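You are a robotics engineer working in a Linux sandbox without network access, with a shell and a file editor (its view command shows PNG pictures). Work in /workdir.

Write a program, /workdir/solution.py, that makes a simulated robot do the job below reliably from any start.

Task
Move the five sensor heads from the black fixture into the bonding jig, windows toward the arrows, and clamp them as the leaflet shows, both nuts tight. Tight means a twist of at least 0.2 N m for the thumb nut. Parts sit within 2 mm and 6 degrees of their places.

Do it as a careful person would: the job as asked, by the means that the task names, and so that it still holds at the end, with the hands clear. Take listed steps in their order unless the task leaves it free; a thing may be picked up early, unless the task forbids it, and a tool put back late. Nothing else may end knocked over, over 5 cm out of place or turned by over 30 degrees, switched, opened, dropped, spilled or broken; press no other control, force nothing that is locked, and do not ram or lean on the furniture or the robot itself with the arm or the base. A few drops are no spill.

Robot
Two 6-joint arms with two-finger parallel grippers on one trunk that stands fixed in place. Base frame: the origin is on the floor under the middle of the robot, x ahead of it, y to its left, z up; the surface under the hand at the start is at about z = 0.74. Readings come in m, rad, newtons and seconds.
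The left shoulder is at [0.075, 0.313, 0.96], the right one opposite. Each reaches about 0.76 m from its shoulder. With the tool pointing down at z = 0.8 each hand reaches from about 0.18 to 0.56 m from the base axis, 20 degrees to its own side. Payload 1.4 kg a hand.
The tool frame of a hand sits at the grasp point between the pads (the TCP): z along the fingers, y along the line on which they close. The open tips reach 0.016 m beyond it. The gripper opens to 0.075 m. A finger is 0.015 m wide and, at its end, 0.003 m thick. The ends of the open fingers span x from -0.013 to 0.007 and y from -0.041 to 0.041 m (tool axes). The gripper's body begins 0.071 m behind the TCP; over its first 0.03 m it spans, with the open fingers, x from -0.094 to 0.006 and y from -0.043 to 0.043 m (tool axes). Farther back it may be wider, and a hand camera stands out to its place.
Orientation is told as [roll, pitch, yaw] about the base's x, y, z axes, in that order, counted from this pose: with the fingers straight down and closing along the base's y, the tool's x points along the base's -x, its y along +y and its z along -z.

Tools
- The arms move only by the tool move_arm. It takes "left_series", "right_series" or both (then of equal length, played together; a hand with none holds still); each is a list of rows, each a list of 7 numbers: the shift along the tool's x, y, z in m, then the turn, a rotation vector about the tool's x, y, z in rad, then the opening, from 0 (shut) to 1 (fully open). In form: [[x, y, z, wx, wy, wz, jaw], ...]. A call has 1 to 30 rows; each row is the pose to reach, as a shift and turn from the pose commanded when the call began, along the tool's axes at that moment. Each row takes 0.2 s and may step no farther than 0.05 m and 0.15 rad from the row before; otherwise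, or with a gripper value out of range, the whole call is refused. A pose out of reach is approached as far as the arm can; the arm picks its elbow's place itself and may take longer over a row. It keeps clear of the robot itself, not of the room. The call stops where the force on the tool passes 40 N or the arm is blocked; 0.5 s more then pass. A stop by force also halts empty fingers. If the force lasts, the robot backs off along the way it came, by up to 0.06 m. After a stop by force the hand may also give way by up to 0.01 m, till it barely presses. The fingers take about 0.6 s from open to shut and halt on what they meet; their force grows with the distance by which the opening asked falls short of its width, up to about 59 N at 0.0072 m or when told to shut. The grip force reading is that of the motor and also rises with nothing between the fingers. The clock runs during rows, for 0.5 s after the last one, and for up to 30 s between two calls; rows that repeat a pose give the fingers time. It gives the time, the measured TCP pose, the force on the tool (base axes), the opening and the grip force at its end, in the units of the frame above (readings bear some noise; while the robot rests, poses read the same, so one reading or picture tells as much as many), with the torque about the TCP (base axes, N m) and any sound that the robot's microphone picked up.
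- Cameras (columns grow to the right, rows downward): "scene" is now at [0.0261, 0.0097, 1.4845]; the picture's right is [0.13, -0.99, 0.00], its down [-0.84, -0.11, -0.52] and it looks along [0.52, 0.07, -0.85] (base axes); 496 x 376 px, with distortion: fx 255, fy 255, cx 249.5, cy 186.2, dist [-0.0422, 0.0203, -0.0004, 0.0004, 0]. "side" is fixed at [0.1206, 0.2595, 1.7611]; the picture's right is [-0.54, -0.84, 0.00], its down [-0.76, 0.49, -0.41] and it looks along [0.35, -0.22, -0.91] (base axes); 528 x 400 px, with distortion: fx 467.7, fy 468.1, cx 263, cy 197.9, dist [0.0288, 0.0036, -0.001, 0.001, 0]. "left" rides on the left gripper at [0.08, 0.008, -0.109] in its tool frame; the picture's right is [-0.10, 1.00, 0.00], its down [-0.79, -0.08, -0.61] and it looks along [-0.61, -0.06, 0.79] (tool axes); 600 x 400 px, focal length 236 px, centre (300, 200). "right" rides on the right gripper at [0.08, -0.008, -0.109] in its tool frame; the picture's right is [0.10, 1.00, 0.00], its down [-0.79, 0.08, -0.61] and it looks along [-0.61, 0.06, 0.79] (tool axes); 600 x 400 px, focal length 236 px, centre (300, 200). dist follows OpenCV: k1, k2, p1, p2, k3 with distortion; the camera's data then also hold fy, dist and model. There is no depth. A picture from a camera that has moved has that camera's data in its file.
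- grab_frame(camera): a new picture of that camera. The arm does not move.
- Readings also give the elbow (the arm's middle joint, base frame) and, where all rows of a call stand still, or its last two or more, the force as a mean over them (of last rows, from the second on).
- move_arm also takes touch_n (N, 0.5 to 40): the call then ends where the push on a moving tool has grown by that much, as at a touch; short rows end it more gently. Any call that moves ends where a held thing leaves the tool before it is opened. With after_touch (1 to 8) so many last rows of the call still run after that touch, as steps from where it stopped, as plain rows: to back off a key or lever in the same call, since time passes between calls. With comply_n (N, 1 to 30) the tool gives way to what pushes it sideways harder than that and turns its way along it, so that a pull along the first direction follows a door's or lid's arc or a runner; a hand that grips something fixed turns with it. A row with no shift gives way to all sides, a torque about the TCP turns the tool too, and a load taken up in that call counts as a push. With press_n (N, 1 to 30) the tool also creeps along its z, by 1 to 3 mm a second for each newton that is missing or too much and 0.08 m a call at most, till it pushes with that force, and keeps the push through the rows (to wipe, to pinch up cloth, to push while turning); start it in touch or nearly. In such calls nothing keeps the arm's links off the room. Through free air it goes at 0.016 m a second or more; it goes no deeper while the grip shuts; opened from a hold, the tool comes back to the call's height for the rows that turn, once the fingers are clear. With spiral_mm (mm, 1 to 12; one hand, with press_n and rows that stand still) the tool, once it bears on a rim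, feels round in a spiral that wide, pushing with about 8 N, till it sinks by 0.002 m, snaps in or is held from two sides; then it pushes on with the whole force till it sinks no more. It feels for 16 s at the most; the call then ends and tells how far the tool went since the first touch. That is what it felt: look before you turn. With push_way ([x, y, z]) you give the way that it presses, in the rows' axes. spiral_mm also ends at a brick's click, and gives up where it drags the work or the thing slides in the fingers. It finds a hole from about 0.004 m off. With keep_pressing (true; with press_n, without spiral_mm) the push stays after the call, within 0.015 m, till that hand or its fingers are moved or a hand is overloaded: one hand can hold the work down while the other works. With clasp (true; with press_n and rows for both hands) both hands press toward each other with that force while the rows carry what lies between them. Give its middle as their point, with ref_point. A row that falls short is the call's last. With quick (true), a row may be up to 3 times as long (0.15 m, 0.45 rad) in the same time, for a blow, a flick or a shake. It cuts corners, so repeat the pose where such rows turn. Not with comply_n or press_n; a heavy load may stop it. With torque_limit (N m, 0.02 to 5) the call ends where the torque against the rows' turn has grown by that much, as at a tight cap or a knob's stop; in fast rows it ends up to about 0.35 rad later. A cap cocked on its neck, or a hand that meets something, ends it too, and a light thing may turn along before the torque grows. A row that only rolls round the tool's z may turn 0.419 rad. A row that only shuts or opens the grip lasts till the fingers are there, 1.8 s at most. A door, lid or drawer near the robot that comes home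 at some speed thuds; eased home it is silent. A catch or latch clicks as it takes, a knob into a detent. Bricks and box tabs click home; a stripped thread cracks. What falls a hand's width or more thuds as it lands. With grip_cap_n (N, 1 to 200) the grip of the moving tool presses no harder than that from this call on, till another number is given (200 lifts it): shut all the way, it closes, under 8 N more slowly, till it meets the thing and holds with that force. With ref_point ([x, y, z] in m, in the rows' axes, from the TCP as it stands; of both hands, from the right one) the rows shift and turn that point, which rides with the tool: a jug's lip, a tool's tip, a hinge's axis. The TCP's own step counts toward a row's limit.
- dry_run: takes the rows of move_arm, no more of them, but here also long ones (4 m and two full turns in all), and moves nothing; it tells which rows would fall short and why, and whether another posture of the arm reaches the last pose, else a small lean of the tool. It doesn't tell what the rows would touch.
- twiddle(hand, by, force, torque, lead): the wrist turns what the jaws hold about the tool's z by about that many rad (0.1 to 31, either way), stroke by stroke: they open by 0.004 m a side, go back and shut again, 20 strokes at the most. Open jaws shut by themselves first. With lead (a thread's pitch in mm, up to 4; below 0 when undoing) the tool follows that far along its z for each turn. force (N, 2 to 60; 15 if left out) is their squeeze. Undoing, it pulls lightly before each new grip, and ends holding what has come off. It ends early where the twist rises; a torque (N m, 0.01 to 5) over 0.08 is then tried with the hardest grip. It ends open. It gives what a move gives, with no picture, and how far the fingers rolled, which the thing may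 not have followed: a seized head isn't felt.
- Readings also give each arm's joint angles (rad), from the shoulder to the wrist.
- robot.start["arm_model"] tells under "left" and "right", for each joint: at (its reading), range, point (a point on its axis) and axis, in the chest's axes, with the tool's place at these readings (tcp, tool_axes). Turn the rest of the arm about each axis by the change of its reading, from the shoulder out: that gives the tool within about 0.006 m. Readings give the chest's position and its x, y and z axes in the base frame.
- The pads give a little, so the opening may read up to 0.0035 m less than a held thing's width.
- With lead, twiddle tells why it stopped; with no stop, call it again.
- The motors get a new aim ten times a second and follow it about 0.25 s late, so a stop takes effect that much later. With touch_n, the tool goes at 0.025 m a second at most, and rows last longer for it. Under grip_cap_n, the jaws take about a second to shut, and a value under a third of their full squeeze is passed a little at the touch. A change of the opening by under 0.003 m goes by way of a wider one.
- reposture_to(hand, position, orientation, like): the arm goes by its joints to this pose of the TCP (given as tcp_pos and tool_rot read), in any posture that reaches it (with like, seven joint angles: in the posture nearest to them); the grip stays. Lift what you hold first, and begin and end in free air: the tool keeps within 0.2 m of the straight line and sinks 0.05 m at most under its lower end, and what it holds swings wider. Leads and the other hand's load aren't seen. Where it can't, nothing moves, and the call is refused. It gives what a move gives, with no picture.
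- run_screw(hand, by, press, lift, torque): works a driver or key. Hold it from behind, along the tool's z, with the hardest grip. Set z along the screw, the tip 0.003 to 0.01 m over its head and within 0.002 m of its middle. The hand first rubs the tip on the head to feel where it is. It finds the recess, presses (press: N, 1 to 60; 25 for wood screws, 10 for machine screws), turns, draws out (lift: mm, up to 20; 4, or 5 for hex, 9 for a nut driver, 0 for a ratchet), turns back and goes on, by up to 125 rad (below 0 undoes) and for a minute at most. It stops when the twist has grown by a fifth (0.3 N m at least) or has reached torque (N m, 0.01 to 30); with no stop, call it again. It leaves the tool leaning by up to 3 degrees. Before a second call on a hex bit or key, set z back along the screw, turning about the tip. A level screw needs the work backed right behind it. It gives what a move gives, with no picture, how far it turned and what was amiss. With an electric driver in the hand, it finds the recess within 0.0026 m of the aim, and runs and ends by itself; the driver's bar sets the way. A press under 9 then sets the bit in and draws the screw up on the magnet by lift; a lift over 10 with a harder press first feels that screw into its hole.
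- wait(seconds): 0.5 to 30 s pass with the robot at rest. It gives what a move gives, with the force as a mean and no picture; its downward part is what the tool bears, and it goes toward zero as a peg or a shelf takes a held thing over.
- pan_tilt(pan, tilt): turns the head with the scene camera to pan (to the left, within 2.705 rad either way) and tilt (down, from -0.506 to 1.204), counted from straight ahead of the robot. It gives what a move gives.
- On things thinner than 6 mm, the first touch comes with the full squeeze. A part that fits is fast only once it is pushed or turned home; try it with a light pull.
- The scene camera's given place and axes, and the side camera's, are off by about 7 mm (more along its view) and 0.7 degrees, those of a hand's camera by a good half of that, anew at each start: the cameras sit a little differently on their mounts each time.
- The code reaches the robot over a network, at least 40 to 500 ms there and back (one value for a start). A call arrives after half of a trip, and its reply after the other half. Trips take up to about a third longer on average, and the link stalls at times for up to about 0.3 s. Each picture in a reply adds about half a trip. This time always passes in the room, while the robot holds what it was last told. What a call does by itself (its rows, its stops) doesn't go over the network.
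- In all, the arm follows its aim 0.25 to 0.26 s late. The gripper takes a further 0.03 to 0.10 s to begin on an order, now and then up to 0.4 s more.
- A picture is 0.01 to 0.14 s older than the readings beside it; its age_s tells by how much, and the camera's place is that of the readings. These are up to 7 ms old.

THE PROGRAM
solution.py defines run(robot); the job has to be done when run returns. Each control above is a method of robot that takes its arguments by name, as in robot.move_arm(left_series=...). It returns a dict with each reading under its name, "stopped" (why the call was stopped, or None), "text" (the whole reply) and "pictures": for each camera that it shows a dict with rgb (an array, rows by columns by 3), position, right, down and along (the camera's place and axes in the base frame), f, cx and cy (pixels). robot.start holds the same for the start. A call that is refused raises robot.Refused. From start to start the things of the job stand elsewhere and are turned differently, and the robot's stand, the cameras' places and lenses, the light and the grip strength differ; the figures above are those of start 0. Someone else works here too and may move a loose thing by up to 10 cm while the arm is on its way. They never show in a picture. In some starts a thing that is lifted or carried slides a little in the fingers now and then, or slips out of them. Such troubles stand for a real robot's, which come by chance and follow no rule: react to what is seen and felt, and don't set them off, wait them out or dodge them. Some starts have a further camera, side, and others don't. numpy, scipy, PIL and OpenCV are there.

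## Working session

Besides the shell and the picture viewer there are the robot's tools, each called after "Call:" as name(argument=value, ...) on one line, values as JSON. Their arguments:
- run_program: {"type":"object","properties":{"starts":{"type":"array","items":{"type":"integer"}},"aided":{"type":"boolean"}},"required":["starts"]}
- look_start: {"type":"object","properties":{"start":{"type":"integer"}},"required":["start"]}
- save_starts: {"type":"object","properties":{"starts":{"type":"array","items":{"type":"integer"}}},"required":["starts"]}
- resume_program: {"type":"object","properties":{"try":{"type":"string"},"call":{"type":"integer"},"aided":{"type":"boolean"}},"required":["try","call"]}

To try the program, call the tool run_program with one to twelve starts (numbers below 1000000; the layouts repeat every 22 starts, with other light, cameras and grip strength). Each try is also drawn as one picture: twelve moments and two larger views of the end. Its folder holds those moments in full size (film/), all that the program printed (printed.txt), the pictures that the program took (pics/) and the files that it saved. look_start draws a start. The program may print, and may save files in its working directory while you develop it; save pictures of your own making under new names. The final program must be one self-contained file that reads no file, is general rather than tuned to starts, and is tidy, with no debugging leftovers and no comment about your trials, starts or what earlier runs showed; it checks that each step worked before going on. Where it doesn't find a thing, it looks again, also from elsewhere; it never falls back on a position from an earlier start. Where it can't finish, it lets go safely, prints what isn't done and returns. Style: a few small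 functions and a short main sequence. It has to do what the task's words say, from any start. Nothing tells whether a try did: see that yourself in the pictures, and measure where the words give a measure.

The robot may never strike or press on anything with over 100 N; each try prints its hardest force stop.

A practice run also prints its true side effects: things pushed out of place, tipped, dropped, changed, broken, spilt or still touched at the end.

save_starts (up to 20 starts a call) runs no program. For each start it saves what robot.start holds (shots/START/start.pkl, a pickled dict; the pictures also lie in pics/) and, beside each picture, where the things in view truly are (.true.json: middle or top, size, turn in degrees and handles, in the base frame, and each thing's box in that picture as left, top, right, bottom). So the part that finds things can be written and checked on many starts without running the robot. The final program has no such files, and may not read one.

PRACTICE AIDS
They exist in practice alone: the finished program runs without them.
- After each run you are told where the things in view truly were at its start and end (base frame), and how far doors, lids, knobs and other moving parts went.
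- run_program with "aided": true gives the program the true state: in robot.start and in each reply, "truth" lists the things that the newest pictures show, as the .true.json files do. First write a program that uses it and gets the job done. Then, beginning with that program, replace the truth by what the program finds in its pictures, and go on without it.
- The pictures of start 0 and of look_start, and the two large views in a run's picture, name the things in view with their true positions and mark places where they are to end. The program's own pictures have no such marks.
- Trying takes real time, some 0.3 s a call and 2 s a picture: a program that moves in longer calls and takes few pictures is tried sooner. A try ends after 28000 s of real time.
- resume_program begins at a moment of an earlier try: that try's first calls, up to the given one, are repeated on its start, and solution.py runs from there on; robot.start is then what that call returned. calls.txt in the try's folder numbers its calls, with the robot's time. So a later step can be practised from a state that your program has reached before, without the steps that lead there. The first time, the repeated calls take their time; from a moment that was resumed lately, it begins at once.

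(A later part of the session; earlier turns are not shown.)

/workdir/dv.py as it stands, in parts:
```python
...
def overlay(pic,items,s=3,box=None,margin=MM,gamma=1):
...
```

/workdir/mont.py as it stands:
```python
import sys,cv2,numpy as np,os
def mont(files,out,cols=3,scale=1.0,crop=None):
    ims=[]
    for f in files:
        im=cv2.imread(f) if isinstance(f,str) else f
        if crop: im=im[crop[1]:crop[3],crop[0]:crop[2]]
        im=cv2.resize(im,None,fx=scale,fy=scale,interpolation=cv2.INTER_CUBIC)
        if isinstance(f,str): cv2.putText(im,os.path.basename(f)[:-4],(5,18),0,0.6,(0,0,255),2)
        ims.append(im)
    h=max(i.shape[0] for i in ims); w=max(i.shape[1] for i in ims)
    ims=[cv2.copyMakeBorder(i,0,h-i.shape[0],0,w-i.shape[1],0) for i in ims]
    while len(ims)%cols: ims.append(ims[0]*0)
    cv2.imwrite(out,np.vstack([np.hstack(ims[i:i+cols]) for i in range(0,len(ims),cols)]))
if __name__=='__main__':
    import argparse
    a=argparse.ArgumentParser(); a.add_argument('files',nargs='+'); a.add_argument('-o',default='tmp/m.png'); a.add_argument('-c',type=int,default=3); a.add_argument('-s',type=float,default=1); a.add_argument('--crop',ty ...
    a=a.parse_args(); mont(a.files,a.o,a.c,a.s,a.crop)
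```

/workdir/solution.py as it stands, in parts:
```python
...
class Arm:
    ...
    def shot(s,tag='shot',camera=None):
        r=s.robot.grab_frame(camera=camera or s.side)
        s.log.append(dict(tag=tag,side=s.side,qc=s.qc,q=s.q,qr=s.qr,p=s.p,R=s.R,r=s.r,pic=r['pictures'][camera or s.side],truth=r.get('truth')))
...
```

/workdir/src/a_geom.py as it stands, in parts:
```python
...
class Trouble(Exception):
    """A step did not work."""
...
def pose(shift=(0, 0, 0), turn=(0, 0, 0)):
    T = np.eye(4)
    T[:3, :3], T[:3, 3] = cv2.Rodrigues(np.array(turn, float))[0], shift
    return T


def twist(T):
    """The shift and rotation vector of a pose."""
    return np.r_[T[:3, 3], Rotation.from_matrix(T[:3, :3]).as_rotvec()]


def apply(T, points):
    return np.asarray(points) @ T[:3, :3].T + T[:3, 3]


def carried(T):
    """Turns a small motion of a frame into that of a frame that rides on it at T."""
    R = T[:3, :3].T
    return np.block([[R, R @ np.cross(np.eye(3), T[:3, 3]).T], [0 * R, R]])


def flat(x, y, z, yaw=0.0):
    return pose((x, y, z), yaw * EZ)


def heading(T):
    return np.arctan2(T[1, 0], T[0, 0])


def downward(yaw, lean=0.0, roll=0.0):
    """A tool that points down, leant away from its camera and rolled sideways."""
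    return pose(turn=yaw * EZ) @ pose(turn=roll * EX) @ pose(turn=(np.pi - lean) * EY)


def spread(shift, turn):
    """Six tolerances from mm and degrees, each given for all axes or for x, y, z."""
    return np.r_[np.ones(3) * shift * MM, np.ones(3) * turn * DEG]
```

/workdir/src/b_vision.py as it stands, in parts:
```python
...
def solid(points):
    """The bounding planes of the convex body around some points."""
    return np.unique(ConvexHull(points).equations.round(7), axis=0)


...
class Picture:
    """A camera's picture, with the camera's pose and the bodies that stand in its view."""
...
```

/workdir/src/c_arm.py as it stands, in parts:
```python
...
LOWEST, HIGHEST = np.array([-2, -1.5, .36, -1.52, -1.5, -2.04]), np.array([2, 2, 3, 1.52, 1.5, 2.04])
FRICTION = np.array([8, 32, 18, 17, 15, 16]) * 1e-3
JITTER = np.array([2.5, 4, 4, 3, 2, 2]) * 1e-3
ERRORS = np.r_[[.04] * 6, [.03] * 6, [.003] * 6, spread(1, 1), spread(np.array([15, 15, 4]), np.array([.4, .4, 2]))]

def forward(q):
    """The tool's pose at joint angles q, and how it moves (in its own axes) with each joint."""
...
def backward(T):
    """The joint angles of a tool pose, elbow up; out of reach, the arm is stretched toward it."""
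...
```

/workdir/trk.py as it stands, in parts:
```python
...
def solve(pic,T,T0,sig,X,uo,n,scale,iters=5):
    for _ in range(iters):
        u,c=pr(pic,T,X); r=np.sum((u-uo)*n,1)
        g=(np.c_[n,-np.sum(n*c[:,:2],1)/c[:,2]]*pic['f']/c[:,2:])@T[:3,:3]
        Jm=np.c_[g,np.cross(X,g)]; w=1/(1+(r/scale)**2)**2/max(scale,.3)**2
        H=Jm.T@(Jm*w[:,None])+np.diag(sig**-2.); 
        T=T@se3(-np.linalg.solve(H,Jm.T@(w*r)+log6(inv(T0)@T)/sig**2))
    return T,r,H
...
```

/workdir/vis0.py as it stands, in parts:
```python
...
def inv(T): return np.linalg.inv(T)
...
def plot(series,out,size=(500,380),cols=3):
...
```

```bash
cd /workdir && cat >> src/c_arm.py <<'E'
TIP = np.array([7, 0, 15.5]) * MM
FINGER = np.array([(7, 0, 16), (7, 3, 16), (3, 0, 16), (3, 3, 16), (-13, 0, -6), (-13, 8, -6),
                   (7, 0, -60), (7, 28, -60), (-60, 0, -60), (-60, 28, -60)]) * MM
PALM = np.array(list(itertools.product((-94, 7), (-50, 50), (-62, -130)))) * MM


def camera_pose(data):
    axes = Rotation.from_matrix(np.array([data["right"], data["down"], data["along"]]).T)
    return pose(data["position"], axes.as_rotvec())


def fingers(gap):
    return [(FINGER + (0, gap / 2, 0)) * (1, side, 1) for side in (-1, 1)]


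class Arm:
    """An arm with its hand camera. It learns from pictures of the jig where its tool truly is."""

    def __init__(self, robot, side):
        self.robot, self.side, self.sign = robot, side, 1 if side == "left" else -1
        self.base = pose((.06, .3 * self.sign, .96))
        self.root, self.errors, self.fix, self.views = self.base, np.zeros(len(ERRORS)), np.eye(4), []
        self.jaw, self.link, self.command = 1.0, np.zeros(6), None
        self.read(robot.start)
        self.mount = inv(self.base @ forward(self.q)[0]) @ camera_pose(robot.start["pictures"][side])

    def read(self, reply):
        """Takes over a reply's readings; the tool's pose adds digits to the joint angles."""
        a = np.array(reply[self.side + "_joint angles"])
        q = np.array([-self.sign * a[0], a[1], a[3], a[4], -self.sign * (a[5] - np.pi / 2), -self.sign * a[6]])
        turn = Rotation.from_euler("xyz", reply[self.side + "_tool_rot"]).as_rotvec()
        T, J = forward(q)
        miss = twist(inv(self.base @ T) @ pose(reply[self.side + "_tcp_pos"], turn) @ downward(0))
        w = np.array([5, 5, 5, 1, 1, 1.])
        self.q = q + np.linalg.lstsq(np.vstack([J * w[:, None], np.eye(6)]), np.r_[w * miss, np.zeros(6)])[0]
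        push = 0 * q if self.command is None else self.command - self.q
        self.link = np.clip(np.where(np.abs(push) > .003, self.q - push * 10, self.link), self.q - PLAY, self.q + PLAY)
        self.gap, self.stopped = reply[self.side + "_finger_gap"], reply["stopped"]

    # where the tool is

    def model(self, link):
        """The tool's true pose, and how it changes with the joints and with the arm's errors."""
        offset, sag, hand, stand = self.errors.reshape(4, 6)
        lever, X = levers(link), pose(hand[:3], hand[3:])
        T, J = forward(link + offset + sag * lever)
        J = carried(X) @ J
        return self.root @ pose(stand[:3], stand[3:]) @ T @ X, J, np.hstack([J, J * lever, np.eye(6), carried(T @ X)])

    def learn(self, tool):
        """Fits the arm's errors to one more pose at which the tool was seen."""
        if all(np.abs(self.link - link).max() > .05 for link, _ in self.views):
            self.views.append((self.link, tool))
            w = 1 / spread(.7, .2)
            for _ in range(2):
                A, b = [np.diag(1 / ERRORS)], [-self.errors / ERRORS]
                for link, seen in self.views:
                    T, _, change = self.model(link)
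                    A.append(change * w[:, None])
                    b.append(twist(inv(T) @ seen) * w)
                self.errors += np.linalg.lstsq(np.vstack(A), np.concatenate(b))[0]

    @property
    def tool(self):
        return self.fix @ self.model(self.link)[0]

    def joints(self, T):
        """The joint angles that put the tool at T."""
        offset, sag, hand, stand = self.errors.reshape(4, 6)
        q = backward(inv(self.fix @ self.root @ pose(stand[:3], stand[3:])) @ T @ inv(pose(hand[:3], hand[3:])))
        return q - offset - sag * levers(q)

    def room(self, T):
        """How far the joints are from their limits with the tool at T."""
        q = self.joints(T)
        return np.minimum(q - LOWEST, HIGHEST - q).min()

    def grab(self):
        return self.robot.grab_frame(camera=self.side)["pictures"][self.side]

    def picture(self, data, bodies=()):
        hand = [solid(apply(self.tool, points)) for points in (*fingers(self.gap), PALM)]
        return Picture(data, self.tool @ self.mount, [*hand, *bodies])

    # moving

    def send(self, commands, jaw=None, hold=2, **options):
        """Commands the joints through a series of angles."""
        self.jaw = self.jaw if jaw is None else float(np.clip(jaw / .075, 0, 1))
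        series = [self.command]
        for q in np.clip(commands, LOWEST, HIGHEST):
            step = twist(inv(forward(series[-1])[0]) @ forward(q)[0])
            series += list(np.linspace(series[-1], q, 2 + int(max(norm(step[:3]) / .046, norm(step[3:]) / .14)))[1:])
        series = series[1:] + series[-1:] * hold
        for part in np.array_split(series, 1 + len(series) // 22):
            origin = inv(forward(self.command)[0])
            rows = [[*twist(origin @ forward(q)[0]).tolist(), self.jaw] for q in part]
            self.command = part[-1]
            self.read(self.robot.move_arm(**{self.side + "_series": rows}, **options))

    def follow(self, path, **options):
        """Takes the joints through a series of angles, leading each by its friction."""
        way = np.clip(np.diff([self.q, *path], axis=0) / .002, -1, 1)
        self.send(path + way * FRICTION, **options)

    def line(self, start, end, step):
        """Joint angles that take the tool straight from start to end."""
        a, b = self.joints(start), self.joints(end)
        n = 1 + int(max(norm(end[:3, 3] - start[:3, 3]) / step, np.abs(b - a).max() / (3 * step)))
        path = []
        for t in np.arange(1, n + 1) / n:
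            T = self.fix @ self.model(a + t * (b - a))[0]
            T[:3, 3] = start[:3, 3] + t * (end[:3, 3] - start[:3, 3])
            path.append(self.joints(T))
        return path

    def slide(self, T, step=.01, **options):
        self.follow(self.line(self.tool, T, step), **options)

    def travel(self, T, height=.085, **options):
        """Goes to T by way of a height that clears all on the table."""
        stops = [self.tool, *(pose((0, 0, max(0, height - X[2, 3]))) @ X for X in (self.tool, T)), T]
        path = [q for a, b, step in zip(stops, stops[1:], (.025, .04, .015)) for q in self.line(a, b, step)]
        self.follow(path, hold=3, **options)

    def repost(self, T):
        """Goes to a pose of the readings by the joints, which also settles what is commanded."""
        self.command = q = backward(inv(self.base) @ T)
        like = [-self.sign * q[0], q[1], 0, q[2], q[3], np.pi / 2 - self.sign * q[4], -self.sign * q[5]]
        turn = Rotation.from_matrix((T @ inv(downward(0)))[:3, :3]).as_euler("xyz")
        self.read(self.robot.reposture_to(hand=self.side, position=T[:3, 3].tolist(), orientation=turn.tolist(),
                                          like=list(map(float, like))))

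    def parking(self):
        return pose((.19, .55 * self.sign, .96)) @ downward(self.sign * 1.0)

    def correction(self, goal, tolerance, about=np.eye(4), slack=0.0):
        """The steps of a few joints that best bring the tool to goal, and how many tolerances it is off now.
        The tolerance is for a frame that rides on the tool; the shoulder may be off by slack."""
        miss = carried(about) @ twist(inv(self.tool) @ goal)
        J = carried(about) @ self.model(self.link)[1]
        W = inv(np.linalg.cholesky(np.diag(tolerance ** 2) + np.outer(J[:, 1], J[:, 1]) * slack ** 2))
        miss, J, options = W @ miss, W @ J, []
        for moved in itertools.product((0, 1), repeat=6):
            step = np.linalg.solve((J * moved).T @ (J * moved) + np.eye(6) / .03 ** 2, (J * moved).T @ miss)
            options.append((norm(miss - J @ step) ** 2 + norm(J * moved * JITTER) ** 2 + 1e-3 * sum(moved), step))
        return min(options[1:], key=lambda option: option[0])[1], norm(miss)

    def nudge(self, step, **options):
        """Moves some joints by a small step; the others are left stuck."""
        way = np.sign(step) * (np.abs(step) > 1e-6)
        rest = self.q + np.clip(self.command - self.q, -RELAX * FRICTION, RELAX * FRICTION)
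        self.send([np.where(way, self.link + step + way * (PLAY + FRICTION), rest)], **options)

E
python3 - <<'E'
c=open('/workdir/src/c_arm.py').read()
c=c.replace("ERRORS = np.r_[[.04] * 6, [.03] * 6, [.003] * 6, spread(1, 1), spread(np.array([15, 15, 4]), np.array([.4, .4, 2]))]",
"PLAY = np.array([2.6, .5, .7, .3, 1.6, 1.3]) * 1e-3\nRELAX = .5\nERRORS = np.r_[[.01, .01, .01, .06, .05, .03], [.03] * 6, spread(1, .7), spread(np.array([15, 15, 3]), np.array([.3, .3, 1.5]))]")
open('/workdir/src/c_arm.py','w').write(c)
E
cat > src/d_cal.py <<'E'
# ---------------------------------------------------------------- calibration

def viewpoint(arm, target, turn=0.0, lean=.2, distance=.2, above=.12):
    """A tool pose from which the camera sees target beside the fingers, turned from straight out."""
    x, y = np.asarray(target[:2]) - arm.root[:2, 3]
    for lean, distance in zip(np.linspace(lean, .8, 12), np.linspace(distance, distance + .06, 12)):
        T = downward(np.arctan2(y, x) + turn, lean)
        T[:3, 3] = target - apply(T @ arm.mount, np.array([0, -above - .12, 1]) * distance)
        if arm.room(T) > .12:
            break
    return T


def find_fingertips(arm, shots):
    """Corrects the camera's place on the hand by where the open fingers end in its pictures."""
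    grey = np.mean([shot["rgb"][140:230, 190:410] for shot in shots], axis=(0, 3))
    tips = []
    for k, half in enumerate(np.hsplit(cv2.resize(grey, None, fx=4, fy=4, interpolation=cv2.INTER_CUBIC), 2)):
        level = (np.median(half[:60]) + np.percentile(half[-60:], 10)) / 2
        labels = cv2.connectedComponents((half < level).astype(np.uint8))[1]
        v, u = np.nonzero(labels == np.bincount(labels[-1])[1:].argmax() + 1)
        tips.append(((u[v < v.min() + 8].mean() + .5) / 4 + 189.5 + 110 * k, v.min() / 4 + 139.5))
    rays = np.c_[(np.array(tips) - (shots[0]["cx"], shots[0]["cy"])) / shots[0]["f"], (1, 1)] @ arm.mount[:3, :3].T
    depths = np.linalg.lstsq((rays * [[-1], [1]]).T, (arm.gap + 3.3 * MM) * EY)[0]
    arm.mount[:3, 3] = TIP - depths @ rays / 2


def calibrate(arm):
    """Looks at the jig from several sides, to learn where the fingers and the camera truly are."""
    tour = []
    for turn, lean, distance in ((-.4, .3, .25), (-.9, .2, .2), (-.4, .5, .18), (0, .3, .18), (.5, .5, .2), (1.1, .3, .2)):
        arm.travel(viewpoint(arm, np.zeros(3), -arm.sign * turn, lean, distance), jaw=.075)
        tour.append((arm.link, arm.grab()))
    find_fingertips(arm, [shot for _, shot in tour])
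    for arm.link, shot in tour:
        picture, fits = arm.picture(shot), []
        for a, b in itertools.product(range(-2, 3) if len(arm.views) < 2 else (-.5, 0, .5), repeat=2):
            guess = picture.camera @ pose(turn=(a * .05, b * .05, 0)) @ inv(picture.camera)
            fits.append(picture.fit(JIG_EDGES, guess, spread(20, 6), (12, 12, 8, 4, 2, 1.5)))
        jig, matched = max(fits, key=lambda fit: fit[1].sum())
        if matched.mean() > .65:
            arm.learn(inv(jig) @ arm.tool)
    if len(arm.views) < 4:
        raise Trouble(f"the {arm.side} camera does not find the jig")


def look(arm, bodies=()):
    """A picture by the hand's camera; where it shows the jig, that tells where the tool is."""
    arm.fix, shot = np.eye(4), arm.grab()
    jig, matched = arm.picture(shot, bodies).fit(JIG_EDGES, np.eye(4), spread(1.5, .5), about=arm.tool)
    if matched.mean() > .6 and matched.sum() > 60:
        tool = inv(jig) @ arm.tool
        if matched.sum() > 200:
            arm.learn(tool)
        arm.fix = tool @ inv(arm.tool)
    return arm.picture(shot, bodies)

E
cat > harness.py <<'E'

# ======== development harness
import pickle, time as _time
np.set_printoptions(precision=2, suppress=True, linewidth=200)
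LOG=[]
def note(tag,**k): LOG.append(dict(tag=tag,n=Spy.n,**k))
def tw(T): return twist(T)/spread(1,1)
class Spy:
    n=0
    def __init__(s,r): s.r=r; s.start=r.start; s.Refused=r.Refused; s.last=r.start; s.truth=r.start.get('truth'); LOG.append(dict(tag='start',n=0,r=r.start))
    def __getattr__(s,name):
        def f(**k):
            r=getattr(s.r,name)(**k); Spy.n+=1
            if 'time' in r: s.last=r
            if r.get('truth'): s.truth=r['truth']
            LOG.append(dict(tag='call',n=Spy.n,name=name,args=k,r={a:b for a,b in r.items()}))
            if r.get('stopped'): print('STOP',Spy.n,name,r['stopped'])
            return r
        return f
_run=run
def run(robot):
    try: _run(Spy(robot))
    finally: pickle.dump(LOG,open('log.pkl','wb'))
E
cat > mk.py <<'E'
import sys,glob
body=''.join(open(f).read().rstrip('\n')+'\n\n\n' for f in sorted(glob.glob('/workdir/src/*.py'))).rstrip('\n')+'\n'
for f in sys.argv[1:]: body+='\n\n'+open(f).read()
open('/workdir/solution.py','w').write(body); compile(body,'s','exec'); print(len(body.splitlines()),'lines')
E
cat > probes_p4.py <<'E'
def setup(robot,both=True):
    H=np.array([t['centre'] for t in robot.start['truth'] if t['name']=='sensor head'])
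    jig=flat(np.median(H[:,0])-.02,H[:,1].max()-.363,.752)
    arms=[Arm(robot,s) for s in('left','right')]
    for a in arms: a.repost(a.parking()); a.root=inv(jig)@a.base
    for a in arms[::-1] if both else arms[:1]:
        calibrate(a); print(a.side,len(a.views),a.mount[:3,3]*1000,a.errors*1000)
        if a.side=='right': a.travel(inv(jig)@a.parking())
    return jig,arms
def run(robot):
    global RELAX
    jig,(L,R)=setup(robot)
    rng=np.random.default_rng(0)
    P=pose((0,0.03,.045))@downward(0,.42); part=pose((0,0,.012))@inv(downward(0,.42))
    L.travel(P,jaw=.013); look(L); print('arrive',tw(inv(L.tool)@P))
    for RELAX in (1.2,.5,0):
      for t in range(8):
        G=pose(rng.uniform(-.004,.004,3),rng.uniform(-.015,.015,3))@P; ms=[]
        for i in range(8):
            step,m=L.correction(G,spread(.4,np.array([1,1,1])),part,.003); ms.append(m)
            if m<1: break
            l0=L.link; t0=L.tool; c0=L.command; L.nudge(step); t1=L.tool
            if i%2 or True: look(L)
            note('nudge',step=step,l0=l0,l1=L.link,q=L.q,c0=c0,c=L.command,t0=t0,t1=t1,t2=L.tool,relax=RELAX,J=L.model(L.link)[1])
        l0=L.link; t0=L.tool; c0=L.command; step=np.array([0,.016,0,0,0,0]); L.nudge(step); t1=L.tool; look(L)
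        note('down',step=step,l0=l0,l1=L.link,q=L.q,c0=c0,c=L.command,t0=t0,t1=t1,t2=L.tool,relax=RELAX,J=L.model(L.link)[1])
        print(RELAX,np.array(ms),'down',(L.link-l0)*1000)
    P=pose((-.02,-0.02,.035))@downward(0,.2)
    L.travel(pose((-.02,0.04,.035))@downward(0,.25),jaw=.03); p=look(L); note('self',tool=L.tool,cam=p.camera)
    for d,lean in((.24,.75),(.2,.75)):
        T=downward(1.35,lean); T[:3,3]=np.array([-.03,.04,.04])-apply(T@R.mount,np.array([0,-.3,1])*d)
        print('room',R.room(T),T[:3,3])
        R.travel(T,height=.05,jaw=.075); p=look(R); note('side',cam=p.camera,tool=L.tool,gap=L.gap)
E
python3 mk.py probes_p4.py harness.py
cat > tmp/t6.py <<'E'
exec(open('dv.py').read())
class Rb: pass
for s,(x,y) in ((0,(.5,0)),(1,(.55,0)),(4,(.5,.15)),(7,(.5,-.05))):
    rb=Rb(); rb.start=pickle.load(open(f'shots/{s}/start.pkl','rb'))
    for side in('left','right'):
        a=Arm(rb,side); a.root=inv(flat(x,y,.752))@a.base; print(s,side,backward(inv(a.base)@a.parking()))
        for turn, lean, distance in ((-.4, .3, .25), (-.9, .2, .2), (-.4, .5, .18), (0, .3, .18), (.5, .5, .2), (1.1, .3, .2)):
            T=viewpoint(a,np.zeros(3),-a.sign*turn,lean,distance); print('   ',T[:3,3]*1000,np.degrees(np.arccos(-T[2,2])).round(),np.degrees(heading(T@inv(downward(0)))).round(),a.room(T).round(2))
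        if side=='right':
            for d,lean in((.24,.75),(.2,.75)):
                T=downward(1.35,lean); T[:3,3]=np.array([-.03,.04,.04])-apply(T@a.mount,np.array([0,-.3,1])*d); print('side',T[:3,3],a.room(T))
E
python3 tmp/t6.py
```

```text
533 lines
0 left [1.08 0.21 1.68 1.26 0.   0.08]Traceback (most recent call last):
  File "/workdir/tmp/t6.py", line 8, in <module>
    T=viewpoint(a,np.zeros(3),-a.sign*turn,lean,distance); print('   ',T[:3,3]*1000,np.degrees(np.arccos(-T[2,2])).round(),np.degrees(heading(T@inv(downward(0)))).round(),a.room(T).round(2))
  File "/workdir/src/d_cal.py", line 9, in viewpoint
    if arm.room(T) > .12:
       ~~~~~~~~^^^
  File "/workdir/src/c_arm.py", line 113, in room
    q = self.joints(T)
  File "/workdir/src/c_arm.py", line 109, in joints
    return q - offset - sag * levers(q)
                              ^^^^^^
NameError: name 'levers' is not defined
```

```bash
cd /workdir && python3 - <<'E'
c=open('/workdir/src/c_arm.py').read()
c=c.replace("TIP = np.array([7, 0, 15.5]) * MM",'''def levers(q):
    """How far the weight of the hand hangs out from each joint."""
    T, J = forward(q)
    return -(T[:3, :3] @ (carried(pose((-.03, 0, -.1))) @ J)[:3])[2]


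TIP = np.array([7, 0, 15.5]) * MM''')
open('/workdir/src/c_arm.py','w').write(c)
E
python3 mk.py probes_p4.py harness.py; python3 tmp/t6.py
```

```text
539 lines
0 left [1.08 0.21 1.68 1.26 0.   0.08]
    [-59.19  14.32 111.25] 17.0 -11.0 0.64
    [-18.73  -5.44  75.01] 11.0 17.0 0.2
    [-24.02   4.39  53.49] 29.0 -11.0 1.07
    [-11.24   7.14  57.27] 17.0 -34.0 0.64
    [-18.23  36.5   65.9 ] 29.0 -63.0 1.03
    [ 3.79 26.62 72.69] 17.0 -97.0 0.34
0 right [-1.08  0.21  1.68  1.26 -0.   -0.08]
    [-58.29 -14.77 111.76] 17.0 11.0 0.64
    [-18.09   4.75  75.43] 11.0 -17.0 0.19
    [-23.31  -4.66  54.12] 29.0 11.0 1.07
    [-10.38  -7.05  57.76] 17.0 34.0 0.63
    [-17.52 -36.12  66.54] 29.0 63.0 1.02
    [  4.16 -25.8   73.19] 17.0 97.0 0.33
side [-0.05 -0.05  0.12] 0.9271490945729012
side [-0.04 -0.01  0.11] 0.9632127317604676
1 left [1.08 0.21 1.68 1.26 0.   0.08]
    [-60.12  11.7  111.24] 17.0 -9.0 0.46
    [-49.6  -16.63  83.95] 24.0 20.0 0.3
    [-24.49   3.32  53.46] 29.0 -9.0 0.75
    [-17.2   10.38  60.66] 20.0 -31.0 0.33
    [-20.05  35.88  65.87] 29.0 -60.0 0.8
    [ 7.69 73.62 81.  ] 33.0 -95.0 0.16
1 right [-1.08  0.21  1.68  1.26 -0.   -0.08]
    [-59.74 -11.   111.75] 17.0 9.0 0.46
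    [-49.01  17.04  84.5 ] 24.0 -20.0 0.29
    [-24.21  -2.76  54.04] 29.0 9.0 0.74
    [-17.09  -9.7   61.17] 20.0 31.0 0.32
    [-20.34 -35.3   66.44] 29.0 60.0 0.8
    [  7.06 -73.35  81.6 ] 33.0 95.0 0.18
side [-0.05 -0.05  0.12] 0.9053059111303046
side [-0.04 -0.01  0.11] 0.937542074966149
4 left [1.08 0.21 1.68 1.26 0.   0.08]
    [-60.65  -2.   111.07] 17.0 4.0 0.81
    [-16.43 -10.21  74.79] 11.0 33.0 0.61
    [-24.12  -2.24  53.3 ] 29.0 4.0 1.17
    [-12.61   3.76  57.05] 17.0 -19.0 0.93
    [-27.21  30.11  65.73] 29.0 -47.0 1.14
    [-3.49 26.49 72.48] 17.0 -82.0 0.64
4 right [-1.08  0.21  1.68  1.26 -0.   -0.08]
    [-71.96 -32.26 113.62] 22.0 23.0 0.14
    [-97.63   8.66  79.86] 40.0 -6.0 0.3
    [-28.69 -10.7   56.59] 30.0 23.0 0.12
    [-29.17 -29.08  68.34] 28.0 46.0 0.31
    [-13.16 -45.41  68.58] 30.0 74.0 0.29
    [  39.15 -109.89   72.57] 46.0 109.0 -0.12
side [-0.05 -0.05  0.12] 0.9366372487536493
side [-0.04 -0.01  0.11] 0.7440636714083783
7 left [1.08 0.21 1.68 1.26 0.   0.08]
    [-57.52  18.28 110.78] 17.0 -16.0 0.53
    [-41.86  -8.95  82.29] 21.0 13.0 0.3
    [-23.15   5.65  53.13] 29.0 -16.0 0.84
    [-10.49   7.35  56.8 ] 17.0 -39.0 0.22
    [-15.55  37.06  65.55] 29.0 -67.0 0.9
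    [12.27 55.27 80.14] 28.0 -102.0 0.24
7 right [-1.08  0.21  1.68  1.26 -0.   -0.08]
    [-61.    -9.96 111.43] 17.0 7.0 0.72
    [-19.19   6.94  75.26] 11.0 -22.0 0.45
    [-25.2   -2.88  53.44] 29.0 7.0 1.15
    [-12.41  -6.97  57.42] 17.0 30.0 0.8
    [-21.32 -35.87  65.87] 29.0 58.0 1.1
    [  2.02 -27.75  72.85] 17.0 93.0 0.49
side [-0.05 -0.05  0.12] 0.8725084120353086
side [-0.04 -0.01  0.11] 0.9087335045059568
```

```bash
cd /workdir && python3 - <<'E'
c=open('src/d_cal.py').read()
c=c.replace("""    for lean, distance in zip(np.linspace(lean, .8, 12), np.linspace(distance, distance + .06, 12)):
""","""    for turn, lean, distance in np.linspace((turn, lean, distance), (turn / 3, .8, distance + .08), 12):
""")
c=c.replace("((-.4, .3, .25), (-.9, .2, .2), (-.4, .5, .18), (0, .3, .18), (.5, .5, .2), (1.1, .3, .2))","((-.4, .3, .26), (-.9, .2, .2), (-.4, .6, .2), (0, .15, .19), (.5, .5, .21), (1.1, .3, .2))")
open('src/d_cal.py','w').write(c)
E
python3 mk.py probes_p4.py harness.py
```

```text
539 lines
```

Call:
run_program(starts=[0,12], aided=true)

```text
start 0: the program ran to its end; ended at 491 s after 468 calls; force stops 0; side effects: none; picture: runs/008_start0/film.png
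truly, at the start (base frame, m): sensor head middle [0.52, 0.363, 0.779], turned -90.0 degrees; pressure pad middle [0.369, -0.23, 0.745], turned -71.0 degrees; sensor head middle [0.52, 0.324, 0.779], turned -90.0 degrees; pressure pad middle [0.394, -0.082, 0.745], turned 91.0 degrees; sensor head middle [0.52, 0.285, 0.779], turned -90.0 degrees; pressure pad middle [0.405, 0.021, 0.745], turned -106.0 degrees; sensor head middle [0.52, 0.246, 0.779], turned -90.0 degrees; pressure pad middle [0.658, -0.19, 0.745], turned 4.0 degrees; sensor head middle [0.52, 0.207, 0.779], turned -90.0 degrees; pressure pad middle [0.402, -0.14, 0.745], turned -145.0 degrees; clamp bar middle [0.625, 0.264, 0.745], turned 75.0 degrees; thumb nut middle [0.638, 0.033, 0.747], turned 29.0 degrees; thumb nut middle [0.406, -0.027, 0.747], turned -137.0 degrees; kitting tray middle [0.505, -0.305, 0.744], turned -90.0 degrees
truly, at the end (base frame, m): sensor head middle [0.52, 0.363, 0.779], turned -90.0 degrees; pressure pad middle [0.369, -0.23, 0.745], turned -71.0 degrees; sensor head middle [0.52, 0.324, 0.779], turned -90.0 degrees; pressure pad middle [0.394, -0.082, 0.745], turned 91.0 degrees; sensor head middle [0.52, 0.285, 0.779], turned -90.0 degrees; pressure pad middle [0.405, 0.021, 0.745], turned -106.0 degrees; sensor head middle [0.52, 0.246, 0.779], turned -90.0 degrees; pressure pad middle [0.658, -0.19, 0.745], turned 4.0 degrees; sensor head middle [0.52, 0.207, 0.779], turned -90.0 degrees; pressure pad middle [0.402, -0.14, 0.745], turned -145.0 degrees; clamp bar middle [0.625, 0.264, 0.745], turned 75.0 degrees; thumb nut middle [0.638, 0.033, 0.747], turned 29.0 degrees; thumb nut middle [0.406, -0.027, 0.747], turned -137.0 degrees; kitting tray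 middle [0.505, -0.305, 0.744], turned -90.0 degrees; leaflet middle [0.802, -0.044, 0.873], turned -87.0 degrees
28   0.09  -0.58   0.05   0.01  11.69   1.72   2.99 -11.42   0.57   0.61   5.42  -3.29   6.33]
arrive [-3.92 -1.14 -3.63 -0.18 -1.21 -0.86]
1.2 [9.58 6.94 6.62 4.99 4.58 5.93 5.23 4.07] down [-0.54 10.57  9.92 -9.23 -0.56 -3.96]
1.2 [12.63  2.96  2.88  2.58  2.4   2.35  2.36  2.32] down [-0.17 18.19  0.    2.04  0.21  0.98]
1.2 [13.84  3.47  3.11  3.07  3.    2.15  2.35  2.4 ] down [ 0.   24.74 -1.02  0.8   0.47 -0.42]
1.2 [9.39 2.43 1.56 3.6  1.78 3.06 3.4  3.3 ] down [ 0.   24.46 -2.37  8.32 -1.64 -5.05]
1.2 [12.27  2.99  3.2   9.52  2.21  2.19  2.2   2.35] down [ 0.   16.86 -0.15 -0.    0.07 -0.49]
1.2 [7.91 1.56 2.48 2.27 2.32 2.3  2.41 3.57] down [ 0.   27.39 -0.26  0.1  -0.72 -1.05]
1.2 [19.11  3.84  2.85  1.29  1.22  1.4   1.48  1.54] down [ 0.   23.28  0.06 -5.02  0.14  7.81]
1.2 [13.8   5.8   3.42  1.87  1.81  1.75  1.9   1.8 ] down [ 0.   19.98 -0.4   0.94  0.29 -0.3 ]
0.5 [16.36  7.92  1.48  1.3   1.12  1.11  1.15  1.26] down [ 0.   16.27 -1.1   2.36  0.15 -0.29]
0.5 [16.49  3.17  2.24  1.98  1.94  1.95  1.93  1.95] down [ 0.   18.49  1.07 -1.18 -0.36  0.44]
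0.5 [4.53 4.98 3.   4.17 2.67 2.2  2.11 2.08] down [ 0.   12.92  2.38  0.54 -0.54  0.99]
0.5 [16.72  4.07  4.66  2.54  1.91  1.83  1.8   1.76] down [ 0.   32.4  -1.24  1.91 -0.27  1.11]
0.5 [11.29  1.53  1.49  1.6   1.61  1.53  1.53  1.58] down [-0.06 22.07  0.    1.32 -0.08  0.9 ]
0.5 [15.4   6.98  6.64  3.98  2.71  1.45  1.47  1.51] down [ 0.   33.81 -0.38  2.08  0.02  1.47]
0.5 [15.21  8.03  7.52  3.84  3.49  2.51  2.31  2.17] down [ 0.   12.67  0.49  1.7  -1.4  -0.13]
0.5 [15.78  4.62  2.82  2.67  2.8   2.88  2.68  2.74] down [ 0.   23.21  0.   -0.26 -0.59  0.64]
0 [26.72  2.51  2.1   1.7   2.05  2.11  1.47  1.53] down [ 0.   23.49  0.47  1.08  0.    0.  ]
0 [18.67  5.18  5.07  2.83  1.98  1.99  1.97  1.97] down [ 0.   17.64  1.22  0.    0.    0.  ]
0 [15.72  2.47  2.68  2.53  2.47  1.01  1.01  0.99] down [ 0.   19.5   0.04  0.    0.    0.  ]
0 [15.28  2.21  2.22  2.2   2.19  2.2   2.15  2.09] down [ 0.   26.21 -0.85  0.94  0.    0.  ]
0 [13.02  5.3   3.35  2.34  2.11  2.03  1.92  1.86] down [ 0.   18.27  3.87  0.86  0.    0.  ]
0 [17.87  4.77  4.07  2.46  2.05  2.06  1.9   1.86] down [ 0.   22.97  0.    0.86  0.    0.  ]
0 [10.82  6.53  5.15  3.96  3.75  3.37  3.21  3.14] down [ 0.   12.09  0.    1.33  0.    0.  ]
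0 [8.16 7.15 5.81 5.03 3.74 3.53 3.3  3.14] down [ 0.   28.32 -1.83  3.36  0.    2.05]
room 0.8705107774702959 [-0.05 -0.06  0.13]
room 0.9073974498071061 [-0.05 -0.02  0.11]

start 12: the program ran to its end; ended at 480 s after 450 calls; force stops 0; side effects: none; picture: runs/008_start12/film.png
truly, at the start (base frame, m): sensor head middle [0.52, 0.413, 0.779], turned -90.0 degrees; pressure pad middle [0.361, 0.028, 0.745], turned 15.0 degrees; sensor head middle [0.52, 0.374, 0.779], turned -90.0 degrees; pressure pad middle [0.582, -0.062, 0.745], turned -137.0 degrees; sensor head middle [0.52, 0.335, 0.779], turned -90.0 degrees; pressure pad middle [0.575, -0.346, 0.749], turned -150.0 degrees; sensor head middle [0.52, 0.296, 0.779], turned -90.0 degrees; pressure pad middle [0.673, -0.153, 0.745], turned -138.0 degrees; sensor head middle [0.52, 0.257, 0.779], turned -90.0 degrees; pressure pad middle [0.365, -0.083, 0.745], turned 21.0 degrees; clamp bar middle [0.631, 0.018, 0.745], turned -87.0 degrees; thumb nut middle [0.304, -0.155, 0.747], turned 136.0 degrees; thumb nut middle [0.463, -0.437, 0.747], turned -81.0 degrees; kitting tray middle [0.526, -0.263, 0.744], turned -90.0 degrees
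truly, at the end (base frame, m): sensor head middle [0.52, 0.413, 0.779], turned -90.0 degrees; pressure pad middle [0.361, 0.028, 0.745], turned 15.0 degrees; sensor head middle [0.52, 0.374, 0.779], turned -90.0 degrees; pressure pad middle [0.582, -0.062, 0.745], turned -137.0 degrees; sensor head middle [0.52, 0.335, 0.779], turned -90.0 degrees; pressure pad middle [0.575, -0.346, 0.749], turned -150.0 degrees; sensor head middle [0.52, 0.296, 0.779], turned -90.0 degrees; pressure pad middle [0.673, -0.153, 0.745], turned -138.0 degrees; sensor head middle [0.52, 0.257, 0.779], turned -90.0 degrees; pressure pad middle [0.365, -0.083, 0.745], turned 21.0 degrees; clamp bar middle [0.631, 0.018, 0.745], turned -87.0 degrees; thumb nut middle [0.304, -0.155, 0.747], turned 136.0 degrees; kitting tray middle [0.526, -0.263, 0.744], turned -90.0 degrees; leaflet middle [0.799, 0.118, 0.873], turned -94.0 degrees
11.48 -14.16  12.11   5.32  -0.03  -0.67   0.05  -0.36  -6.68  -3.14   3.97 -25.34   0.09   2.53   1.7   -0.78  22.65]
arrive [-5.29 -2.1  -3.88 -0.26 -1.07 -0.9 ]
1.2 [12.36  0.83] down [ 0.   20.49 -0.31 -5.44 -0.07 -1.45]
1.2 [14.86  7.15  1.71  1.63  3.77  1.96  1.95  1.89] down [-0.01 26.48 -4.02  4.23 -2.86 -1.91]
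1.2 [15.55  3.87  2.62  2.07  2.    1.94  1.9   1.95] down [ 0.   28.32 -5.1   0.37 -1.09 -2.36]
1.2 [12.47  2.38  5.28  1.3   1.05  0.95] down [ 0.   18.5  -4.04 -3.94 -1.79  5.23]
1.2 [12.73  6.35  4.43  3.96  3.65  2.95  5.9   4.02] down [ 0.   26.67 -5.73  7.22  0.29  1.54]
1.2 [7.2  4.09 2.53 2.36 2.16 2.   1.87 1.71] down [ 0.   21.38 -3.96 -3.24 -2.18  0.32]
1.2 [20.93  6.05  2.97  2.97  2.8   4.77  5.21  3.49] down [-0.   20.34 -2.92 -8.11 -0.87  1.24]
1.2 [13.05  1.99  2.39  1.67  1.67  1.66  1.67  1.67] down [ 0.   26.83 -5.95  5.42 -3.19  0.5 ]
0.5 [16.47  8.38  3.09  6.24  2.66  2.12  2.07  2.02] down [ 0.   21.25 -0.59  1.77 -0.91  1.5 ]
0.5 [17.17  4.34  2.8   2.5   2.43  2.38  2.35  2.31] down [ 0.   27.   -6.24  4.8  -1.21  0.33]
0.5 [7.83 2.16 1.99 1.89 1.82 1.74 1.71 1.63] down [ 0.   23.44 -3.15  3.74 -1.6   0.35]
0.5 [19.02  6.59  1.72  1.65  1.63  1.66  1.64  1.61] down [ 0.   31.05 -5.43  4.92 -1.3   0.51]
0.5 [11.12  4.45  4.1   3.61  3.26  1.47  1.41  1.39] down [ 0.   26.13 -4.32  5.2  -1.97  0.07]
0.5 [15.95  6.65  1.72  1.67  1.64  1.7   1.69  1.66] down [ 0.   27.64 -4.86  5.54 -0.43  0.69]
0.5 [14.84  5.67  5.39  1.7   1.79  1.84  1.82  1.83] down [ 0.   28.64 -4.74  3.04 -1.37  0.1 ]
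0.5 [15.92  8.05  2.49  2.2   2.15  2.13  2.17  2.16] down [ 0.   24.64 -3.53  3.67 -0.46 -0.15]
0 [23.91  6.08  1.78  1.71  3.44  1.99  1.95  1.61] down [ 0.   26.93 -2.14  3.65  0.    0.14]
0 [16.54  3.46  2.69  2.31  2.14  1.97  1.84  1.76] down [ 0.   23.04 -3.45  3.68 -1.34  0.  ]
0 [16.89  4.    1.71  1.58  1.61  1.65  1.66  1.7 ] down [ 0.   23.78 -2.59  3.65  0.    0.  ]
0 [16.09  5.14  4.46  4.37  4.13  3.48  3.28  3.11] down [ 0.   26.42 -4.44  4.74  0.    0.  ]
0 [14.7   6.02  1.55  1.53  1.5   1.5   1.51  1.53] down [ 0.   23.49 -0.71  2.07  0.    0.  ]
0 [17.52  2.55  2.43  1.38  1.35  1.36  1.36  1.37] down [ 0.   26.3  -3.33  4.59  0.    0.  ]
0 [11.65  7.74  1.89  1.87  1.83  1.82  1.81  1.83] down [ 0.   23.06 -1.    3.3   0.    0.  ]
0 [10.68  4.09  3.4   2.46  2.34  2.32  2.31  2.28] down [ 0.   25.54 -2.82  4.52  0.    0.  ]
room 0.9490328777935281 [-0.04 -0.09  0.13]
room 0.9838832590580929 [-0.04 -0.05  0.11]
```

```bash
cd /workdir && cat > tmp/t7.py <<'E'
exec(open('dv.py').read())
from vis0 import plot
S=[[] for j in range(6)];S2=[[] for j in range(6)];S3=[[] for j in range(6)]
for run in('008_start0','008_start12'):
    log=pickle.load(open(f'runs/{run}/log.pkl','rb')); N=[l for l in log if l['tag'] in('nudge','down')]
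    st=np.array([l['step'] for l in N])*1e3; d=np.array([l['l1']-l['l0'] for l in N])*1e3; lag=np.array([l['c']-l['q'] for l in N])*1e3
    dv=np.array([np.linalg.solve(l['J'],twist(inv(l['t0'])@l['t2'])) for l in N])*1e3
    for j in range(6):
        m=np.abs(st[:,j])>1e-3; S[j].append((st[m,j],d[m,j])); S2[j].append((d[m,j],lag[m,j])); S3[j].append((d[:,j],dv[:,j]))
    e=np.array([tw(inv(l['t1'])@l['t2']) for l in N]); print('vision-vs-model per step',e.std(0))
    ims=[]
    for l in log:
        if l['tag']=='side':
            c=[x for x in log if x['tag']=='call' and x['n']==l['n']][0]; p=Picture(c['r']['pictures']['right'],l['cam'])
            t=[x for x in log if x['tag']=='self'][0]['tool']
            ims.append(overlay(p,[(np.vstack(fingers(l['gap']*0+.03)),t)],s=3,gamma=.6))
    mont(ims,f'tmp/a{run[-2:]}.png',1,1,crop=(300,0,1500,800))
plot([(f'J{j+1} got vs asked',S[j]) for j in range(6)]+[(f'J{j+1} lag vs got',S2[j]) for j in range(6)]+[(f'J{j+1} seen vs read',S3[j]) for j in range(6)],'tmp/m.png',(330,330),6)
E
python3 tmp/t7.py
```

```text
vision-vs-model per step [0.3361 0.252  0.2346 0.0435 0.0522 0.0537]
vision-vs-model per step [0.2826 0.2034 0.1788 0.0688 0.0619 0.0504]Traceback (most recent call last):
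  File "/workdir/tmp/t7.py", line 18, in <module>
    plot([(f'J{j+1} got vs asked',S[j]) for j in range(6)]+[(f'J{j+1} lag vs got',S2[j]) for j in range(6)]+[(f'J{j+1} seen vs read',S3[j]) for j in range(6)],'tmp/m.png',(330,330),6)
    ~~~~^^^^^^^^^^^^^^^^^^^^^^^^^^^^^^^^^^^^^^^^^^^^^^^^^^^^^^^^^^^^^^^^^^^^^^^^^^^^^^^^^^^^^^^^^^^^^^^^^^^^^^^^^^^^^^^^^^^^^^^^^^^^^^^^^^^^^^^^^^^^^^^^^^^^^^^^^^^^^^^^^^^^^^^^^^^^^^^
  File "/workdir/vis0.py", line 87, in plot
    x0,x1,y0,y1=X.min(),X.max()+1e-9,Y.min(),Y.max()+1e-9
                ~~~~~^^
    return umr_minimum(a, axis, None, out, keepdims, initial, where)
ValueError: zero-size array to reduction operation minimum which has no identity
```

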